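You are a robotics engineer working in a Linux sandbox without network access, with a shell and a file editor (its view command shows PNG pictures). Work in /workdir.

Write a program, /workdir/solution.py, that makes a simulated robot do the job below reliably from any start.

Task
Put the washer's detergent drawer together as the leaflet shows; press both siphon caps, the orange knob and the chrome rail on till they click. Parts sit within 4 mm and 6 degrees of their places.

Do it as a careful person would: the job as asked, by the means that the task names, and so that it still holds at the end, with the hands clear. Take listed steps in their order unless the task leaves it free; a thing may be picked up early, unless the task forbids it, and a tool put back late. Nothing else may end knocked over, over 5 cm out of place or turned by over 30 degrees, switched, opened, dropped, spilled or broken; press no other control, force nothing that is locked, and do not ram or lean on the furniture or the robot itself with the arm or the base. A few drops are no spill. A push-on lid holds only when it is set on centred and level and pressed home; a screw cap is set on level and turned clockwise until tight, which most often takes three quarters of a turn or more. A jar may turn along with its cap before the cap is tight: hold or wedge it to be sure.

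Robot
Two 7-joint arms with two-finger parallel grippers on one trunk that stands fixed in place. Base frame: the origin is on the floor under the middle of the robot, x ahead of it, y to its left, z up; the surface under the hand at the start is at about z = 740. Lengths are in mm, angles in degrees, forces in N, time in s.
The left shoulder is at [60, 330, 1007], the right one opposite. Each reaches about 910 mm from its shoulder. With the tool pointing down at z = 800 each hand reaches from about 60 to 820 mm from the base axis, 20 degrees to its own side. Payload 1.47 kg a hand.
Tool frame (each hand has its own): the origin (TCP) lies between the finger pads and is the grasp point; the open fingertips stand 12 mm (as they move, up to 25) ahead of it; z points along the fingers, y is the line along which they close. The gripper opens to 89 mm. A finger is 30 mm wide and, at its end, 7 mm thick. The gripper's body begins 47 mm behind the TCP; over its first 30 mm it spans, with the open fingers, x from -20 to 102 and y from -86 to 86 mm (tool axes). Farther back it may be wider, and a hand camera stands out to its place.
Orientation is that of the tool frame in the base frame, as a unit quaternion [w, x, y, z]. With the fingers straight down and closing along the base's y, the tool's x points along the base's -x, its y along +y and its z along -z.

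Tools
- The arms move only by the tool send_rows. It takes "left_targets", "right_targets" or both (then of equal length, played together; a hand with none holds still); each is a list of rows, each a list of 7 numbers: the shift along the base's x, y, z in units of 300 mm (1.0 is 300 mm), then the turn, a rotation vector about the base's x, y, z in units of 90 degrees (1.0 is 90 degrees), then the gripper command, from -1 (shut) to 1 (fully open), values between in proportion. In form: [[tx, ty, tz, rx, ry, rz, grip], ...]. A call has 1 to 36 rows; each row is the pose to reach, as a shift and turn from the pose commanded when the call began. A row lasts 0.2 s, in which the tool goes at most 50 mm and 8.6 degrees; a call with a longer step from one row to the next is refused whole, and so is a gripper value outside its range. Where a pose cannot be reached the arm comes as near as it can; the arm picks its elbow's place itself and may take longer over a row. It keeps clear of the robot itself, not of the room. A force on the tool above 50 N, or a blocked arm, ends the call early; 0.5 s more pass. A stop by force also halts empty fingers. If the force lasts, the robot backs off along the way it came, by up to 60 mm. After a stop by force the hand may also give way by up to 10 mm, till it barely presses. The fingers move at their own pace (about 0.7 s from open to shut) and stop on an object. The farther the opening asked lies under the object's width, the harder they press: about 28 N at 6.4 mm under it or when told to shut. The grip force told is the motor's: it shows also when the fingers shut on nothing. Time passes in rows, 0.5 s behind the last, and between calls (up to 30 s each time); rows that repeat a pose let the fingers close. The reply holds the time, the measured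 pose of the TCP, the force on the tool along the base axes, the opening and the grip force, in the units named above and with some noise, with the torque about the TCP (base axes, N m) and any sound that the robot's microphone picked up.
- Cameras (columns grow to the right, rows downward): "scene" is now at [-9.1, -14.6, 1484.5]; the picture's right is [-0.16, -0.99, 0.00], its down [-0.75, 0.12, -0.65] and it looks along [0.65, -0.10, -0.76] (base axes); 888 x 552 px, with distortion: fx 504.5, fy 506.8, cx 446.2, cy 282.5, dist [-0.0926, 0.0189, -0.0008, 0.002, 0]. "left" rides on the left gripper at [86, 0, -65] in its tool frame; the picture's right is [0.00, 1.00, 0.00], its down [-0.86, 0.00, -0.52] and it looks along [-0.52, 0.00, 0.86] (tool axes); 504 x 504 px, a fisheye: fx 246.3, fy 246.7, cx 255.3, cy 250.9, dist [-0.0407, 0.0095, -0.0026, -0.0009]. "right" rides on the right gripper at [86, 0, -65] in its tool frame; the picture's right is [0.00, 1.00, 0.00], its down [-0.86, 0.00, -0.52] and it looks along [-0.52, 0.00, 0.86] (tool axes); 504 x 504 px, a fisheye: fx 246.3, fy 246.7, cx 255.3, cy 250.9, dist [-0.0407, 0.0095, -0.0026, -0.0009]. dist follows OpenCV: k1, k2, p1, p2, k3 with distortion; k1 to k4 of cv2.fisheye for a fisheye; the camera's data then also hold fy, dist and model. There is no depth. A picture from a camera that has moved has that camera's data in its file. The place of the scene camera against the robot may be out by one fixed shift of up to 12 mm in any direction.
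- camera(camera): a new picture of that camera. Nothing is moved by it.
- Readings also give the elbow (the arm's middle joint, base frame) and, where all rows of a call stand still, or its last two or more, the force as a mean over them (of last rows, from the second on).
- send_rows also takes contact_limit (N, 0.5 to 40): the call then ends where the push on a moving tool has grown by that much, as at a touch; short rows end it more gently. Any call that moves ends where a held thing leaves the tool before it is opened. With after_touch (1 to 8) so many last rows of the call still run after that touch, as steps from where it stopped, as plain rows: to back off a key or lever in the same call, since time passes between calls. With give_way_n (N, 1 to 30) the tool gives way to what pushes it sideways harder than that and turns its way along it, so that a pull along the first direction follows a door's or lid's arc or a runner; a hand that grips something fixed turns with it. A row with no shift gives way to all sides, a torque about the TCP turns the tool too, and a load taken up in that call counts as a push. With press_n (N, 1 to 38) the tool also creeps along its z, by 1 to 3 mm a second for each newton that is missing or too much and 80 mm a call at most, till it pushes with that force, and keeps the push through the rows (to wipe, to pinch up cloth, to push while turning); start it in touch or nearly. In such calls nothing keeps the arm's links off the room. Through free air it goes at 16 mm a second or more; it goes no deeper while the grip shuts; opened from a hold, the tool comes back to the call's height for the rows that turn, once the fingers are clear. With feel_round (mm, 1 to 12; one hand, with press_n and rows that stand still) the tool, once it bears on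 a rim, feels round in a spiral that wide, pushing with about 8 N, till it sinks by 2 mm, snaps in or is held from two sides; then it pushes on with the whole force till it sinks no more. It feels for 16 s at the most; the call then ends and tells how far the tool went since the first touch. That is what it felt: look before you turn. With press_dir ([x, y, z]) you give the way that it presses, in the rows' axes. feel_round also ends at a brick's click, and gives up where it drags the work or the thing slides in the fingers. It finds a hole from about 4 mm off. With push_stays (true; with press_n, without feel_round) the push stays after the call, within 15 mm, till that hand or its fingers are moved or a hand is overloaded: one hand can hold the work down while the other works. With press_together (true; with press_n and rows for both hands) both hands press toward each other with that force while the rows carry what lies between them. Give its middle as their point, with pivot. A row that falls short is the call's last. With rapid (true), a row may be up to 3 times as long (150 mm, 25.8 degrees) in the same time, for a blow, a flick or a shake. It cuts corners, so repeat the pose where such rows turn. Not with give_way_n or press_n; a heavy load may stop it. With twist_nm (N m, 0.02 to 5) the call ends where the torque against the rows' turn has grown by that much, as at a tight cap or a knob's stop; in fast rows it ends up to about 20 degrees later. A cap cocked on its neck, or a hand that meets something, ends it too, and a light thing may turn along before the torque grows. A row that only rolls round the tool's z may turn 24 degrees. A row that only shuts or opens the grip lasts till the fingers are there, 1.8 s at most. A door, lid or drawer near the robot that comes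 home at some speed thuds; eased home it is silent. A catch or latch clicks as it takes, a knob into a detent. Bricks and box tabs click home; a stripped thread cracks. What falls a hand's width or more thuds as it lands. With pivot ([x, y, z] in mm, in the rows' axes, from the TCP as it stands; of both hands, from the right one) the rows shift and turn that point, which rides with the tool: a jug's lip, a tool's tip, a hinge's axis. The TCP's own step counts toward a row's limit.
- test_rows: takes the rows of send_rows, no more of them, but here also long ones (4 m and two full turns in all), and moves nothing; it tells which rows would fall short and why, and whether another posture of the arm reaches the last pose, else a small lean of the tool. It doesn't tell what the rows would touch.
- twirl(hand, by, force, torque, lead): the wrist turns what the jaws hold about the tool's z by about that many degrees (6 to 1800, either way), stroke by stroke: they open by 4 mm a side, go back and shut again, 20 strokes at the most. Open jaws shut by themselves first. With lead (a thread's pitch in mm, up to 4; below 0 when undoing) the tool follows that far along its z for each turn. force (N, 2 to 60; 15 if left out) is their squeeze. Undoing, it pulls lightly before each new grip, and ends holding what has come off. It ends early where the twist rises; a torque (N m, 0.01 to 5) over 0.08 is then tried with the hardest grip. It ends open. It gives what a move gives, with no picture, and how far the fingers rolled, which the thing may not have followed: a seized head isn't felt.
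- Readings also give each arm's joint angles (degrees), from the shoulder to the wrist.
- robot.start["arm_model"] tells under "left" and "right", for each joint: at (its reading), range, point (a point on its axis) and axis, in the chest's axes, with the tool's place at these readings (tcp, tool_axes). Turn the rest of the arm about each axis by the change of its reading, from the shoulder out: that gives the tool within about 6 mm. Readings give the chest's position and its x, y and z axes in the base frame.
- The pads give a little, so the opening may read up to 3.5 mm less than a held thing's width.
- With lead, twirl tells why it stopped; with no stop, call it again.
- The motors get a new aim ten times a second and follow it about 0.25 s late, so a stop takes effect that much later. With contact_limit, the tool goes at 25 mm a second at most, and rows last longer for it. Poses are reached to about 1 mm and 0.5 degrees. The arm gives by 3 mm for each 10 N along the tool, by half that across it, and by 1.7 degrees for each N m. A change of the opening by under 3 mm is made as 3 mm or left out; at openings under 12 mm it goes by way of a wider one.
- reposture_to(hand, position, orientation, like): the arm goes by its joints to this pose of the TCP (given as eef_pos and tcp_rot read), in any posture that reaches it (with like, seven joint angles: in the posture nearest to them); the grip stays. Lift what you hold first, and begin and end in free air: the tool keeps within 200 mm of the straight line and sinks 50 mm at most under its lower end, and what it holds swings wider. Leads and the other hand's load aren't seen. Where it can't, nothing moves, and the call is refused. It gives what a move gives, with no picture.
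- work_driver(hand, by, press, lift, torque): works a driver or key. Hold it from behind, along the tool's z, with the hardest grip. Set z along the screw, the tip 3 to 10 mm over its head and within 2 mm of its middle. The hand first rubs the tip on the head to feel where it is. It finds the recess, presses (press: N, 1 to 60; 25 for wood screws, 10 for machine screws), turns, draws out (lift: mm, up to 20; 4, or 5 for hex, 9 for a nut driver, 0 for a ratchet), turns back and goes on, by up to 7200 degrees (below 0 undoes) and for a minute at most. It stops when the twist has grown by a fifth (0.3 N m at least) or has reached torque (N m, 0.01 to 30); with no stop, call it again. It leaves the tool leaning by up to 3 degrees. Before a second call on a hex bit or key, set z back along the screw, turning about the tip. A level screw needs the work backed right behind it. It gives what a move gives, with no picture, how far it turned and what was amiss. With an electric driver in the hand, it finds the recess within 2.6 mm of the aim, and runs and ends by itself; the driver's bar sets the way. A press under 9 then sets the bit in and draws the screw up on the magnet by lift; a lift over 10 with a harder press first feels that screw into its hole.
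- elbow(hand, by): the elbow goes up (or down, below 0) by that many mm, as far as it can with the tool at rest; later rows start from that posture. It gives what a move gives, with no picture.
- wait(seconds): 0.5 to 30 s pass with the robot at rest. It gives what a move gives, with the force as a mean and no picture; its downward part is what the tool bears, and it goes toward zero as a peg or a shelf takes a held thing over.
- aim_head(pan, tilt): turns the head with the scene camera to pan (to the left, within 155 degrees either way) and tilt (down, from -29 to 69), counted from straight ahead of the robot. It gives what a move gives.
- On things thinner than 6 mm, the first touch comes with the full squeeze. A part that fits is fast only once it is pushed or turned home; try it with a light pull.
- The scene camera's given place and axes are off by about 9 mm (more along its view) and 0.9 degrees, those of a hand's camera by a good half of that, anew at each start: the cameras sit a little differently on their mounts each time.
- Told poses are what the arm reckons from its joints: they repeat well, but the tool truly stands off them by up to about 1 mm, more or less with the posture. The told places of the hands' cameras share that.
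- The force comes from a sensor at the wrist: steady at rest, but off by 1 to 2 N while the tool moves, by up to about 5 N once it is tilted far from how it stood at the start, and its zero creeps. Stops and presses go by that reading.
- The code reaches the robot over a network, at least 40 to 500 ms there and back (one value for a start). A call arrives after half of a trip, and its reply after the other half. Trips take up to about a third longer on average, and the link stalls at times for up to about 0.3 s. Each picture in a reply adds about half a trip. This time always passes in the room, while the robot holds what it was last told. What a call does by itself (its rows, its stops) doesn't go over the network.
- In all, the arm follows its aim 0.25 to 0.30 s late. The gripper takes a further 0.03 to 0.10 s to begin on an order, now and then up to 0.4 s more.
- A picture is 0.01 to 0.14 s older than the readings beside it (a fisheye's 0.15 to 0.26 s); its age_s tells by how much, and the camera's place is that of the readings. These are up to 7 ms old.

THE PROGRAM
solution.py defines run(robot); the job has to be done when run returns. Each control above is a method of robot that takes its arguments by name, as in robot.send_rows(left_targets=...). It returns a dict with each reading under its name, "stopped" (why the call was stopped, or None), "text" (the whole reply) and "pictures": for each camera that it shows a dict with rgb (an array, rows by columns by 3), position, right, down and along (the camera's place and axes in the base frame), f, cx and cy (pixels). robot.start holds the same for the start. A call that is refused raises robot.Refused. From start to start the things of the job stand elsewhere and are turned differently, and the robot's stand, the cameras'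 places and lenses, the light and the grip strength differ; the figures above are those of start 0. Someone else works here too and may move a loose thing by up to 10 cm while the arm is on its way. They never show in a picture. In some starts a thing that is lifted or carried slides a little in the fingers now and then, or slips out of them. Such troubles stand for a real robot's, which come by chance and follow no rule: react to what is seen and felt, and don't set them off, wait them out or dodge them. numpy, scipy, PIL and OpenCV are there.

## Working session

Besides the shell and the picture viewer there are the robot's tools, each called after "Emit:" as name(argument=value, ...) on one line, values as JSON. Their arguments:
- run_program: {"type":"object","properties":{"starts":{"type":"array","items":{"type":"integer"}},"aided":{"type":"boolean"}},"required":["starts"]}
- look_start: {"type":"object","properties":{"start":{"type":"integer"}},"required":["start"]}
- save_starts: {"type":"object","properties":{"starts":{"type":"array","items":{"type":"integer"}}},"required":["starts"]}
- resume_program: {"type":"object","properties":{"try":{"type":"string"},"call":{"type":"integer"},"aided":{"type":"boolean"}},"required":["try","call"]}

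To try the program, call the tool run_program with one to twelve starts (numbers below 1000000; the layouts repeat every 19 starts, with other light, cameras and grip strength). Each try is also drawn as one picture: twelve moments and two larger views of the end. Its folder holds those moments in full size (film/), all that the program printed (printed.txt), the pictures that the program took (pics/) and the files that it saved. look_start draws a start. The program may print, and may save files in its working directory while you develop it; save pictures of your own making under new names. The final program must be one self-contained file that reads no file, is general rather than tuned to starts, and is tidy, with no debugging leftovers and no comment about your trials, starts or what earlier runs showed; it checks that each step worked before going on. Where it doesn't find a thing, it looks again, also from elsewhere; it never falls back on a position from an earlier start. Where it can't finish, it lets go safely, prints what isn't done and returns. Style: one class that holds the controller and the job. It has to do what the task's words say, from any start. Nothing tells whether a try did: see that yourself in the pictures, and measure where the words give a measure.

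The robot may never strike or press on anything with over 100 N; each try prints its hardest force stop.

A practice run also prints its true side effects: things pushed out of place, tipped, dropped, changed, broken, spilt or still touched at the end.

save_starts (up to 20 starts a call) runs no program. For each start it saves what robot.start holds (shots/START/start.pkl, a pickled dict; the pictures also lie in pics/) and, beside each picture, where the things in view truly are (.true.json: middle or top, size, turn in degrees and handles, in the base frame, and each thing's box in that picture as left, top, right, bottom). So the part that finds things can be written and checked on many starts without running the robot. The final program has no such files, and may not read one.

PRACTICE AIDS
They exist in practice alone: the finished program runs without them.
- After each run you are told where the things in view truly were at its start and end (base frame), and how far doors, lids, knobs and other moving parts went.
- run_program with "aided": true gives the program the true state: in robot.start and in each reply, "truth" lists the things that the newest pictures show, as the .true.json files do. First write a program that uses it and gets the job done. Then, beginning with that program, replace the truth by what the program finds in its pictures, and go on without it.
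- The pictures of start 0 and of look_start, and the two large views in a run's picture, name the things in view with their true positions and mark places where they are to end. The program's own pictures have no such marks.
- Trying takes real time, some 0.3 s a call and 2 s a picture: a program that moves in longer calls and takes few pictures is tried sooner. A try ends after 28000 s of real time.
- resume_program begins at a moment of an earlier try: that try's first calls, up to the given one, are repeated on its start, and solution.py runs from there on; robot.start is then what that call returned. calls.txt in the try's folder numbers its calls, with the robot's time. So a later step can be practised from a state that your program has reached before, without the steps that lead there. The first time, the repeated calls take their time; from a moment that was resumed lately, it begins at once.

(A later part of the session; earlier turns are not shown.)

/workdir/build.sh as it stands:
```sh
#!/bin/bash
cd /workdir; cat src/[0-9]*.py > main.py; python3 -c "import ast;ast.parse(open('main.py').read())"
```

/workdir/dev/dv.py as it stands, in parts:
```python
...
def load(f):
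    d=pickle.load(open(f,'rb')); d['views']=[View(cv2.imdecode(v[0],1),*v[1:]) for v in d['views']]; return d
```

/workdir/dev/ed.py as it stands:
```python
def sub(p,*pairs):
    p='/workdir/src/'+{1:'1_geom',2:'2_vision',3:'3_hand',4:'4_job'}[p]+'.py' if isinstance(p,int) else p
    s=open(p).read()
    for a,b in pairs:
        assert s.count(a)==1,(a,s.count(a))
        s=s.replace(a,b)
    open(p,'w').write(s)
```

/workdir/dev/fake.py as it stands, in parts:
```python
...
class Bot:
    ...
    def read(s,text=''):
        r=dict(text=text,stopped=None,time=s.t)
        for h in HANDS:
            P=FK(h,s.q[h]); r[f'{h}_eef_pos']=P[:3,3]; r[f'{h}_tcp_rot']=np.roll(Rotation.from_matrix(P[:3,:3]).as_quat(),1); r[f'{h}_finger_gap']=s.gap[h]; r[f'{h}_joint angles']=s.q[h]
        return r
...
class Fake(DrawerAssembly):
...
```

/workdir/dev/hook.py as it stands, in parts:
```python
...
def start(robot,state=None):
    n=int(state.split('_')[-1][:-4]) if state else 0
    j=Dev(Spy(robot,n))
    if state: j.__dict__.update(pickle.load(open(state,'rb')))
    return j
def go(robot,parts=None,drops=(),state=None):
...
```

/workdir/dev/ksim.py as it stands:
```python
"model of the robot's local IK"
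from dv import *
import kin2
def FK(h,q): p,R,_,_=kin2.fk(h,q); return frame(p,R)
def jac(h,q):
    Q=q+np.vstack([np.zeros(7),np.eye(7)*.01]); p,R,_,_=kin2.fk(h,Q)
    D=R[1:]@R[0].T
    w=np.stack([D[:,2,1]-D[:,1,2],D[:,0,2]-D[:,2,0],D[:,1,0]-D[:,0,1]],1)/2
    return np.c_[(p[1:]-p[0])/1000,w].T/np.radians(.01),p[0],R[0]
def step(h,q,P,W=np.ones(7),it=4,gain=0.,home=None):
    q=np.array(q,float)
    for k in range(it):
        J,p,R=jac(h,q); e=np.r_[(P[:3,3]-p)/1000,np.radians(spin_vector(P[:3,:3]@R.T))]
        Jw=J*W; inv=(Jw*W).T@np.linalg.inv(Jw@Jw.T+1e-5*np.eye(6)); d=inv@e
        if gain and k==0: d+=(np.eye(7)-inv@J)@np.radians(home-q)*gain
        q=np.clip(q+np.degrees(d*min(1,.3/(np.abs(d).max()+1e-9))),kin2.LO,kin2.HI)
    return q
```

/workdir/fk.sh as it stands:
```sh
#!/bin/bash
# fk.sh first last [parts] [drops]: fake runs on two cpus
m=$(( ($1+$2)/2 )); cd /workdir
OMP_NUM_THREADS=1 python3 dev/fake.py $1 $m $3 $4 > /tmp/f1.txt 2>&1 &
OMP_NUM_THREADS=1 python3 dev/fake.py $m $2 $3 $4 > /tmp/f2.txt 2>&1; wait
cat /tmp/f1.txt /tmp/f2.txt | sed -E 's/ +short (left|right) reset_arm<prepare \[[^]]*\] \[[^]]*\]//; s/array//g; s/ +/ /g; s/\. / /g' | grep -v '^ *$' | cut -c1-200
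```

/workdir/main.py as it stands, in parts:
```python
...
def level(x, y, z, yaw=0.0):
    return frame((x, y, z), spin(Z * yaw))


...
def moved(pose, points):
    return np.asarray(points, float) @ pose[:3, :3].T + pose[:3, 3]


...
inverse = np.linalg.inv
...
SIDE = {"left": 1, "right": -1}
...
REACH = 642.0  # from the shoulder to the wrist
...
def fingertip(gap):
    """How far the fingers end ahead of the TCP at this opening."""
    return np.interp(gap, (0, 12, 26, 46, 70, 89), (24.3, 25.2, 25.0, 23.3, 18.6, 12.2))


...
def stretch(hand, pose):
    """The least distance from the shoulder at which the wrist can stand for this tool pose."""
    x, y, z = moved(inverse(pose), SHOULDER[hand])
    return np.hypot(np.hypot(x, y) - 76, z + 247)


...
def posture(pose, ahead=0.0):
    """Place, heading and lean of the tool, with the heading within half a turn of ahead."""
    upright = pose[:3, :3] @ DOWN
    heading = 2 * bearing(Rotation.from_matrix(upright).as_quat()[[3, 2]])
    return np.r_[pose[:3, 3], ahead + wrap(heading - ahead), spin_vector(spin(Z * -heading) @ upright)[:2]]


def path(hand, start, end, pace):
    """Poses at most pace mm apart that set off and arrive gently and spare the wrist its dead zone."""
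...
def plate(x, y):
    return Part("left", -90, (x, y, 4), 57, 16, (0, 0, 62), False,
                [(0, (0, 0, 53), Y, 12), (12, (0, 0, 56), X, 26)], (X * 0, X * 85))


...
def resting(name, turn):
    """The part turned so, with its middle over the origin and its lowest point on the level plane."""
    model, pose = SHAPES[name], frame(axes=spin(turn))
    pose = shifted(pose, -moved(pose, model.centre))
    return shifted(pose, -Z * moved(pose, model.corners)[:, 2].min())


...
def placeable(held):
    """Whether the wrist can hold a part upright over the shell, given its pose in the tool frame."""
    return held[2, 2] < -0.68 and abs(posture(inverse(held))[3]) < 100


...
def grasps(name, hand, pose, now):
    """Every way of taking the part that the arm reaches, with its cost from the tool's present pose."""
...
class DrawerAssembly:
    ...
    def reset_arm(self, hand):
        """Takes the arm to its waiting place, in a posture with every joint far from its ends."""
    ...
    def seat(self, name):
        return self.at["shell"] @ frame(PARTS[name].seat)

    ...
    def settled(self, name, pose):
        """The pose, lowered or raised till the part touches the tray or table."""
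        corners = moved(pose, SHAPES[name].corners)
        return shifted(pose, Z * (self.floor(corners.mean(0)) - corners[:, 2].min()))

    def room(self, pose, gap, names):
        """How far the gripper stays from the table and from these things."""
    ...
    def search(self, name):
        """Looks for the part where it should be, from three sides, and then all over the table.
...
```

```bash
cd /workdir && for p in "blue cap" gate divider insert; do echo "== $p"; OMP_NUM_THREADS=1 python3 dev/fake.py 0 19 "$p" "$p" > "/tmp/d_$p.txt" 2>&1 &  if [ "$p" = gate ]; then wait; fi; done; wait; for p in "blue cap" gate divider insert; do echo "== $p"; cat "/tmp/d_$p.txt" | python3 -c "
import sys,re
t=sys.stdin.read(); t=re.sub(r' +short \w+ reset_arm<[a-z_]* \[[^]]*\] \[[^]]*\]\n?','',t); t=re.sub(r'[ ]+',' ',t).replace('. ',' ').replace('array','')
bl=re.split(r'\n(?=\d+ bench)',t); ok=0
for b in bl:
    if re.search('short|Setback|hits|near|FAILED|margin \(|Trace',b): print(b[:900])
    else: ok+=1
print('ok',ok,[re.search(r'lifts (\d+)',b).group(1) for b in bl if 'lifts' in b])
"; done
```

```text
== blue cap
== gate
== divider
== insert
== blue cap
8 bench 379 t=171 lifts 4 minJ6 12 margin 14 cpu 2
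 dropped blue cap [ 0 86 0.] [565 200 757.] 70 70
 margin ('left', 'reset_arm<straighten<make_way<hand_for<look_for<search<fetch', ([ 8., -50., 9., 167., -2., 32., 18.]), ([393., 254., 973., -0., -0., -31.]))
13 bench 414 t=123 lifts 3 minJ6 10 margin 30 cpu 5
 short right reset_arm [ 22 -24 -26 133 -11 70 -175.] [ 420 -380 1000 180 0 -0.]
 dropped blue cap [0 0 0.] [522 121 767.] -3 0
14 bench 356 t=888 lifts 31 minJ6 8 margin 0 cpu 67
 short right reset_arm [ 22 -24 -26 133 -11 70 -175.] [ 420 -380 1000 180 -0 -0.]
 dropped blue cap [ 0 180 0.] [636 143 767.] -98 82
 Setback: the blue cap cannot be taken the right way up.
 FAILED
 margin ('left', 'reset_arm<straighten<make_way<take<fetch', ([ -43., -26., 30., 133., 13., 70., -175.]), ([ 420., 380., 1000., -155., -0., -0.]))
16 bench 367 t=161 lifts 4 minJ6 9 margin 32 cpu 3
 short right reset_arm [ 14 -23 -17 133 -7 69 -175.] [ 422 -364 1001 -180 -0 0.]
 dropped blue cap [ 0 86 0.] [452 135 753.] 100 100
17 bench 416 t=131 lifts 3 minJ6 10 margin 28 cpu 2
 short right reset_arm [ 12 -23 -15 133 -6 69 -175.] [ 422 -364 1000 180 0 0.]
 dropped blue cap [ 0 86 0.] [501 392 753.] -156 -156
ok 14 ['4', '3', '4', '4', '4', '3', '4', '5', '4', '4', '4', '3', '4', '3', '31', '4', '4', '3', '3']
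== gate
0 bench 408 t=134 lifts 1 minJ6 13 margin 20 cpu 6
 dropped gate [85 0 0.] [546 14 745.] -49 -139
 Setback: there is no room to take the gate.
 FAILED
1 bench 362 t=136 lifts 1 minJ6 11 margin 19 cpu 4
 dropped gate [85 0 0.] [494 53 745.] -90 -180
 Setback: there is no room to take the gate.
 FAILED
2 bench 375 t=130 lifts 1 minJ6 8 margin 20 cpu 1
 dropped gate [85 0 0.] [673 231 749.] -81 -171
 Setback: there is no room to take the gate.
 FAILED
3 bench 383 t=136 lifts 1 minJ6 11 margin 21 cpu 3
 dropped gate [85 0 0.] [638 65 745.] 155 65
 Setback: there is no room to take the gate.
 FAILED
4 bench 404 t=135 lifts 1 minJ6 14 margin 20 cpu 2
 dropped gate [85 0 0.] [531 15 745.] 111 21
 Setback: there is no room to take the gate.
 FAILED
5 bench 445 t=135 lifts 1 minJ6 16 margin 21 cpu 2
 dropped gate [85 0 0.] [659 180 749.] -56 -146
 Setback: there is no room to take the gate.
 FAILED
6 bench 373 t=136 lifts 1 minJ6 11 margin 20 cpu 2
 dropped gate [85 0 0.] [546 20 745.] -87 -177
 Setback: there is no room to take the gate.
 FAILED
7 bench 358 t=138 lifts 1 minJ6 12 margin 18 cpu 7
 dropped gate [85 0 0.] [484 29 745.] -43 -133
 Setback: there is no room to take the gate.
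 FAILED
8 bench 379 t=152 lifts 1 minJ6 12 margin 14 cpu 2
 dropped gate [85 0 0.] [642 150 749.] -138 132
 Setback: there is no room to take the gate.
 FAILED
 margin ('left', 'reset_arm<straighten<make_way<hand_for<look_for<search<fetch', ([ 8., -50., 9., 167., -2., 32., 18.]), ([393., 254., 973., -0., -0., -31.]))
9 bench 415 t=139 lifts 1 minJ6 14 margin 21 cpu 2
 dropped gate [85 0 0.] [676 42 745.] 2 -88
 Setback: there is no room to take the gate.
 FAILED
10 bench 356 t=135 lifts 1 minJ6 20 margin 20 cpu 3
 dropped gate [85 0 0.] [567 64 749.] 122 32
 Setback: there is no room to take the gate.
 FAILED
11 bench 427 t=134 lifts 1 minJ6 12 margin 20 cpu 6
 dropped gate [85 0 0.] [564 33 745.] 179 89
 Setback: there is no room to take the gate.
 FAILED
12 bench 445 t=129 lifts 1 minJ6 15 margin 21 cpu 1
 dropped gate [85 0 0.] [653 147 749.] 68 -22
 Setback: there is no room to take the gate.
 FAILED
13 bench 414 t=129 lifts 1 minJ6 10 margin 30 cpu 8
 short right reset_arm [ 22 -24 -26 133 -11 70 -175.] [ 420 -380 1000 180 0 -0.]
 dropped gate [85 0 0.] [376 154 745.] -7 -97
 Setback: there is no room to take the gate.
 FAILED
14 bench 356 t=131 lifts 1 minJ6 8 margin 20 cpu 2
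 short right reset_arm [ 22 -24 -26 133 -11 70 -175.] [ 420 -380 1000 180 -0 -0.]
 dropped gate [85 0 0.] [621 226 749.] 108 18
 Setback: there is no room to take the gate.
 FAILED
15 bench 419 t=133 lifts 1 minJ6 16 margin 21 cpu 2
 dropped gate [85 0 0.] [590 141 749.] -159 111
 Setback: there is no room to take the gate.
 FAILED
16 bench 367 t=151 lifts 1 minJ6 9 margin 18 cpu 6
 short right reset_arm [ 14 -23 -17 133 -7 69 -175.] [ 422 -364 1001 -180 -0 0.]
 dropped gate [85 0 0.] [479 -74 745.] -14 -104
 Setback: there is no room to take the gate.
 FAILED
17 bench 416 t=134 lifts 1 minJ6 10 margin 21 cpu 4
 short right reset_arm [ 12 -23 -15 133 -6 69 -175.] [ 422 -364 1000 180 0 0.]
 dropped gate [85 0 0.] [599 39 745.] 13 -77
 Setback: there is no room to take the gate.
 FAILED
18 bench 384 t=137 lifts 1 minJ6 10 margin 21 cpu 2
 dropped gate [85 0 0.] [686 67 745.] -33 -123
 Setback: there is no room to take the gate.
 FAILED

ok 0 ['1', '1', '1', '1', '1', '1', '1', '1', '1', '1', '1', '1', '1', '1', '1', '1', '1', '1', '1']
== divider
0 bench 408 t=129 lifts 1 minJ6 13 margin 21 cpu 4
 dropped divider [85 0 0.] [594 172 749.] 10 -80
 Setback: there is no room to take the divider.
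 FAILED
1 bench 362 t=133 lifts 1 minJ6 11 margin 20 cpu 2
 dropped divider [85 0 0.] [564 168 749.] 119 29
 Setback: there is no room to take the divider.
 FAILED
2 bench 375 t=127 lifts 1 minJ6 8 margin 20 cpu 2
 dropped divider [85 0 0.] [628 290 749.] -132 138
 Setback: there is no room to take the divider.
 FAILED
3 bench 383 t=132 lifts 1 minJ6 11 margin 21 cpu 4
 dropped divider [85 0 0.] [606 140 749.] -39 -129
 Setback: there is no room to take the divider.
 FAILED
4 bench 404 t=134 lifts 1 minJ6 14 margin 20 cpu 3
 dropped divider [85 0 0.] [559 6 745.] -11 -101
 Setback: there is no room to take the divider.
 FAILED
5 bench 445 t=135 lifts 1 minJ6 17 margin 21 cpu 1
 dropped divider [85 0 0.] [705 141 749.] 22 -68
 Setback: there is no room to take the divider.
 FAILED
6 bench 373 t=133 lifts 1 minJ6 11 margin 21 cpu 3
 dropped divider [85 0 0.] [608 144 749.] 3 -87
 Setback: there is no room to take the divider.
 FAILED
7 bench 358 t=138 lifts 1 minJ6 12 margin 18 cpu 2
 dropped divider [85 0 0.] [483 17 745.] 78 -12
 Setback: there is no room to take the divider.
 FAILED
8 bench 379 t=151 lifts 1 minJ6 12 margin 14 cpu 3
 dropped divider [85 0 0.] [669 187 749.] 6 -84
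 Setback: there is no room to take the divider.
 FAILED
 margin ('left', 'reset_arm<straighten<make_way<hand_for<look_for<search<fetch', ([ 8., -50., 9., 167., -2., 32., 18.]), ([393., 254., 973., -0., -0., -31.]))
9 bench 415 t=135 lifts 1 minJ6 14 margin 21 cpu 3
 dropped divider [85 0 0.] [684 159 749.] 2 -88
 Setback: there is no room to take the divider.
 FAILED
10 bench 356 t=135 lifts 1 minJ6 19 margin 20 cpu 3
 dropped divider [85 0 0.] [555 80 749.] -153 117
 Setback: there is no room to take the divider.
 FAILED
11 bench 427 t=129 lifts 1 minJ6 12 margin 30 cpu 4
 dropped divider [85 0 0.] [444 150 745.] -121 149
 Setback: there is no room to take the divider.
 FAILED
12 bench 445 t=131 lifts 1 minJ6 13 margin 20 cpu 4
 dropped divider [85 0 0.] [558 182 745.] 163 73
 Setback: there is no room to take the divider.
 FAILED
13 bench 414 t=131 lifts 1 minJ6 10 margin 20 cpu 2
 short right reset_arm [ 22 -24 -26 133 -11 70 -175.] [ 420 -380 1000 180 0 -0.]
 dropped divider [85 0 0.] [567 136 745.] 30 -60
 Setback: there is no room to take the divider.
 FAILED
14 bench 356 t=127 lifts 1 minJ6 8 margin 21 cpu 2
 short right reset_arm [ 22 -24 -26 133 -11 70 -175.] [ 420 -380 1000 180 -0 -0.]
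 dropped divider [85 0 0.] [679 460 745.] -177 93
 Setback: there is no room to take the divider.
 FAILED
15 bench 419 t=131 lifts 1 minJ6 15 margin 20 cpu 3
 dropped divider [85 0 0.] [568 156 749.] -20 -110
 Setback: there is no room to take the divider.
 FAILED
16 bench 367 t=130 lifts 1 minJ6 9 margin 20 cpu 3
 short right reset_arm [ 14 -23 -17 133 -7 69 -175.] [ 422 -364 1001 -180 -0 0.]
 dropped divider [85 0 0.] [535 103 745.] 142 52
 Setback: there is no room to take the divider.
 FAILED
17 bench 416 t=133 lifts 1 minJ6 10 margin 21 cpu 2
 short right reset_arm [ 12 -23 -15 133 -6 69 -175.] [ 422 -364 1000 180 0 0.]
 dropped divider [85 0 0.] [645 109 745.] 13 -77
 Setback: there is no room to take the divider.
 FAILED
18 bench 384 t=129 lifts 1 minJ6 10 margin 20 cpu 2
 dropped divider [85 0 0.] [575 248 749.] -94 176
 Setback: there is no room to take the divider.
 FAILED

ok 0 ['1', '1', '1', '1', '1', '1', '1', '1', '1', '1', '1', '1', '1', '1', '1', '1', '1', '1', '1']
== insert
1 bench 362 t=112 lifts 2 minJ6 8 margin 14 cpu 1
 dropped insert [90 0 0.] [ 545 -260 774.] -11 -101
 margin ('right', 'reset_arm<straighten<make_way<hand_for<look_for<search<fetch', ([ 8., -51., 8., 167., -3., 34., 16.]), ([ 390., -261., 975., 0., 0., -31.]))
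2 bench 375 t=103 lifts 2 minJ6 11 margin 25 cpu 1
 dropped insert [0 0 0.] [544 -30 769.] 39 0
 hands near travel<press 24 right [428 -86 861 87 -0 -0.] [428 58 941 90 -0 29.]
7 bench 358 t=102 lifts 2 minJ6 8 margin 14 cpu 1
 dropped insert [0 0 0.] [ 507 -116 769.] -75 0
 margin ('right', 'reset_arm<straighten<make_way<hand_for<look_for<search<fetch', ([ 10., -51., 15., 167., -0., 33., 23.]), ([ 379., -224., 968., 0., 0., -31.]))
13 bench 414 t=107 lifts 2 minJ6 16 margin 16 cpu 1
 short right reset_arm [ 22 -24 -26 133 -11 70 -175.] [ 420 -380 1000 180 0 -0.]
 dropped insert [ 0 90 0.] [ 457 -164 763.] -80 -80
14 bench 356 t=132 lifts 3 minJ6 10 margin 24 cpu 1
 short right reset_arm [ 22 -24 -26 133 -11 70 -175.] [ 420 -380 1000 180 -0 -0.]
 dropped insert [ 0 90 0.] [ 406 -177 763.] 168 168
16 bench 367 t=102 lifts 2 minJ6 9 margin 24 cpu 1
 short right reset_arm [ 14 -23 -17 133 -7 69 -175.] [ 422 -364 1001 -180 -0 0.]
 dropped insert [0 0 0.] [518 -75 769.] -133 0
 hands near travel<press 23 right [420 -80 861 87 -0 -0.] [420 64 941 90 -0 29.]
17 bench 416 t=146 lifts 3 minJ6 16 margin 16 cpu 1
 short right reset_arm [ 12 -23 -15 133 -6 69 -175.] [ 422 -364 1000 180 0 0.]
 dropped insert [90 0 0.] [ 618 -112 774.] 129 39
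18 bench 384 t=139 lifts 3 minJ6 8 margin 15 cpu 1
 dropped insert [ 0 90 0.] [ 577 -266 767.] 6 6
 margin ('right', 'reset_arm<straighten<make_way<hand_for<look_for<search<fetch', ([ 9., -49., 9., 166., -3., 32., 18.]), ([ 394., -252., 973., 0., 0., -31.]))

ok 11 ['3', '2', '2', '3', '2', '3', '3', '2', '2', '2', '2', '3', '2', '2', '3', '2', '2', '3', '3']<string>:6: SyntaxWarning: invalid escape sequence '\('
<string>:6: SyntaxWarning: invalid escape sequence '\('
<string>:6: SyntaxWarning: invalid escape sequence '\('
<string>:6: SyntaxWarning: invalid escape sequence '\('
```

```bash
cd /workdir && python3 - <<'E'
import sys; sys.path.insert(0,'dev')
from ed import sub
sub(3,("def plate(x, y):","def plate(x, y, width):"),
("(12, (0, 0, 56), X, 26)], (X * 0, X * 85))","(12, (0, 0, 56), X, 26), (30, (0, 0, 36), X, width)], (X * 0, X * 85))"),
("plate(-49.5, -5)","plate(-49.5, -5, 53)"),("plate(52.7, 12)","plate(52.7, 12, 47.5)"),
("""        for pitch, roll in product((0, 12, -12, 24, -24, 45, 55), rolls):
""","""        for (pitch, edgewise), roll in product(LEANS, rolls):
"""),
("axes @ (pitch / 8, 0, -fingertip(width))","axes @ (edgewise, 0, -fingertip(width))"),
("            effort = cost + 0.5 * abs(pitch) + 5","            effort = cost + 4 * abs(edgewise) + 5"),
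("DOWN = np.diag","# How far the fingers may lean in a grasp, and how far toward their lower corner they then take the part.\nLEANS = ((0, 0), (12, 1.5), (-12, -1.5), (24, 3), (-24, -3), (45, 5.5), (55, 7), (55, 11.5))\nDOWN = np.diag"))
E
./build.sh; cat > dk.sh <<'E'
#!/bin/bash
# dk.sh part first last: fake runs with a drop of that part; shows only troubled ones
cd /workdir; m=$(( ($2+$3)/2 ))
OMP_NUM_THREADS=1 python3 dev/fake.py $2 $m "$1" "$1" > /tmp/f1.txt 2>&1 &
OMP_NUM_THREADS=1 python3 dev/fake.py $m $3 "$1" "$1" > /tmp/f2.txt 2>&1; wait
cat /tmp/f1.txt /tmp/f2.txt | python3 -c "
import sys,re
t=sys.stdin.read(); t=re.sub(r' +short \w+ reset_arm \[[^]]*\] \[[^]]*\]\n?','',t); t=re.sub(r'\n +margin .{0,12}reset_arm.*','',t); t=re.sub(r'[ ]+',' ',t).replace('. ',' ').replace('array','')
bl=re.split(r'\n(?=\d+ bench)',t); bad=[b for b in bl if re.search(r'short|Setback|hits|near|FAILED|margin [(]|Trace',b)]
for b in bad[:${4:-5}]: print(b[:700])
print('$1: troubled',len(bad),'failed',t.count('FAILED'),'lifts',''.join(re.search(r'lifts (\d+)',b).group(1)+' ' for b in bl if 'lifts' in b))
"
E
chmod +x dk.sh; ./dk.sh gate 0 20;  ./dk.sh divider 0 20
```

```text
0 bench 408 t=134 lifts 1 minJ6 13 margin 20 cpu 12
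 dropped gate [85 0 0.] [546 14 745.] -49 -139
 Setback: there is no room to take the gate.
 FAILED
1 bench 362 t=136 lifts 1 minJ6 11 margin 19 cpu 7
 dropped gate [85 0 0.] [494 53 745.] -90 -180
 Setback: there is no room to take the gate.
 FAILED
2 bench 375 t=130 lifts 1 minJ6 8 margin 20 cpu 2
 dropped gate [85 0 0.] [673 231 749.] -81 -171
 Setback: there is no room to take the gate.
 FAILED
4 bench 404 t=132 lifts 3 minJ6 14 margin 28 cpu 1
 dropped gate [85 0 0.] [531 15 745.] 111 21
 hands near travel<watch<put_in 22 right [ 400 -312 981 -28 -0 9.] [355 -38 905 -90 0 30.]
 hands near line_up<put_in -23 left [355 -38 901 -90 0 30.] [ 355 -162 941 -90 0 29.]
 hands near release<put_in -14 left [355 -38 822 -90 0 30.] [ 355 -162 941 -90 0 29.]
 hands near rise<travel<press -33 left [355 -38 843 -90 0 30.] [ 355 -162 941 -90 0 29.]
 hands near travel<press -36 left [355 -37 865 -87 -0 29.] [ 355 -162 941 -90 0 29.]
5 bench 445 t=135 lifts 1 minJ6 16 margin 21 cpu 3
 dropped gate [85 0 0.] [659 180 749.] -56 -146
 Setback: there is no room to take the gate.
 FAILED
gate: troubled 15 failed 8 lifts 1 1 1 3 3 1 3 1 3 2 3 1 1 3 3 3 1 3 3 2 
0 bench 408 t=137 lifts 3 minJ6 13 margin 27 cpu 2
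 dropped divider [85 0 0.] [594 172 749.] 10 -80
 hands near travel<watch<put_in 16 right [ 436 -293 977 -35 -0 11.] [461 -32 905 -90 0 30.]
 hands near line_up<put_in -23 left [461 -32 901 -90 0 30.] [ 461 -156 941 -90 0 29.]
 hands near release<put_in -14 left [461 -32 822 -90 0 30.] [ 461 -156 941 -90 0 29.]
 hands near rise<travel<press -33 left [461 -32 843 -90 0 30.] [ 461 -156 941 -90 0 29.]
 hands near travel<press -36 left [461 -31 865 -87 -0 29.] [ 461 -156 941 -90 0 29.]
3 bench 383 t=132 lifts 1 minJ6 11 margin 21 cpu 5
 dropped divider [85 0 0.] [606 140 749.] -39 -129
 Setback: there is no room to take the divider.
 FAILED
4 bench 404 t=141 lifts 3 minJ6 14 margin 28 cpu 2
 dropped divider [85 0 0.] [559 6 745.] -11 -101
 hands near travel<watch<put_in 21 right [ 434 -289 977 -35 -0 11.] [457 -21 905 -90 0 30.]
 hands near line_up<put_in -23 left [457 -21 901 -90 0 30.] [ 457 -145 941 -90 0 29.]
 hands near release<put_in -14 left [457 -21 822 -90 0 30.] [ 457 -145 941 -90 0 29.]
 hands near rise<travel<press -33 left [457 -21 843 -90 0 30.] [ 457 -145 941 -90 0 29.]
 hands near travel<press -36 left [457 -20 865 -87 -0 29.] [ 457 -145 941 -90 0 29.]
5 bench 445 t=140 lifts 3 minJ6 18 margin 32 cpu 1
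 dropped divider [85 0 0.] [705 141 749.] 22 -68
 hands near travel<watch<put_in 18 right [ 456 -265 973 -42 -0 13.] [498 -8 905 -90 0 30.]
 hands near line_up<put_in -23 left [498 -8 901 -90 0 30.] [ 498 -132 941 -90 0 29.]
 hands near release<put_in -14 left [498 -8 822 -90 0 30.] [ 498 -132 941 -90 0 29.]
 hands near rise<travel<press -33 left [498 -8 843 -90 0 30.] [ 498 -132 941 -90 0 29.]
 hands near travel<press -36 left [498 -7 865 -87 -0 29.] [ 498 -132 941 -90 0 29.]
7 bench 358 t=143 lifts 3 minJ6 12 margin 18 cpu 1
 dropped divider [85 0 0.] [483 17 745.] 78 -12
 hands near travel<watch<put_in 20 right [ 416 -263 973 -42 -0 13.] [411 -4 905 -90 0 30.]
 hands near line_up<put_in -23 left [411 -4 901 -90 0 30.] [ 411 -128 941 -90 0 29.]
 hands near release<put_in -14 left [411 -4 822 -90 0 30.] [ 411 -128 941 -90 0 29.]
 hands near rise<travel<press -33 left [411 -4 843 -90 0 30.] [ 411 -128 941 -90 0 29.]
 hands near travel<press -36 left [411 -3 865 -87 -0 29.] [ 411 -128 941 -90 0 29.]
divider: troubled 15 failed 5 lifts 3 3 3 1 3 3 3 3 3 3 3 1 1 2 3 1 1 2 3 3 
```

```bash
cd /workdir && python3 - <<'E'
import sys; sys.path.insert(0,'dev')
from ed import sub
sub(4,("""        return (placeable(held) and stretch(hand, self.seat(name) @ inverse(held)) < REACH - 20
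""","""        \"\"\"Whether a part so held can be set in its seat without leaning toward the other hand.\"\"\"
        tool = self.seat(name) @ inverse(held)
        return (placeable(held) and stretch(hand, tool) < REACH - 20 and tool[1, 2] * SIDE[hand] < 0.3
"""))
E
./build.sh; cd dev; python3 - <<'E'
from fake import *
st=pickle.load(open('/workdir/shots/0/start.pkl','rb')); bot=Bot(st); j=Fake(bot)
j.at={'left tray':level(650,300,740),'right tray':level(650,-300,740),'shell':level(400,0,740)}
for yaw in (-49,-90,10):
    P=j.settled('gate',level(546,14,0,yaw)@resting('gate',X*85)); j.at['gate']=P
    print(moved(P,[(0,0,0),(0,0,36),(0,0,56)])[:,2]-740)
    gs=sorted(grasps('gate','left',P,j.tool('left')),key=lambda g:g.cost)
    for g in [g for g in gs if g.width>40 and not g.direct][:4]: print(round(g.cost),posture(g.tool).round(1),g.width,round(j.room(g.tool,g.width,['shell']),2),round(j.room(g.tool,g.width+18,j.at),2))
E
```

```text
[1.87 5.01 6.75]
308 [ 541.9   10.5  757.9 -139.     0.     0. ] 53 -3.99 -0.33
308 [ 541.9   10.5  757.9 -139.    -0.     0. ] 53 -3.99 -0.33
312 [541.9  10.5 757.9  41.    0.    0. ] 53 -3.99 -0.33
312 [541.9  10.5 757.9  41.    0.   -0. ] 53 -3.99 -0.33
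[1.87 5.01 6.75]
311 [540.6  14.  757.9   0.    0.    0. ] 53 -3.99 -0.33
311 [540.6  14.  757.9   0.    0.   -0. ] 53 -3.99 -0.33
317 [539.4  14.  758.    0.    0.  -12. ] 53 -6.6 -3.02
317 [539.4  14.  758.    0.    0.  -12. ] 53 -6.6 -3.02
[1.87 5.01 6.75]
309 [546.9   8.7 757.9 -80.    0.    0. ] 53 -3.99 -1.19
309 [546.9   8.7 757.9 -80.   -0.    0. ] 53 -3.99 -1.19
315 [546.7   9.9 758.  -80.   -0.  -12. ] 53 -6.6 -3.02
315 [546.7   9.9 758.  -80.   -0.  -12. ] 53 -6.6 -3.02
```

```bash
cd /workdir && cat > solution.py <<'E'
import sys; sys.path.insert(0,'/workdir/dev')
from hook import *
def run(robot): go(robot)
E
./dk.sh gate 0 20 0; ./fk.sh 0 20 | grep -v -E 'cpu [0-9]+ *$'
```

```text
gate: troubled 8 failed 8 lifts 1 1 1 3 3 1 3 1 3 2 3 1 1 3 3 3 1 3 3 2 
```

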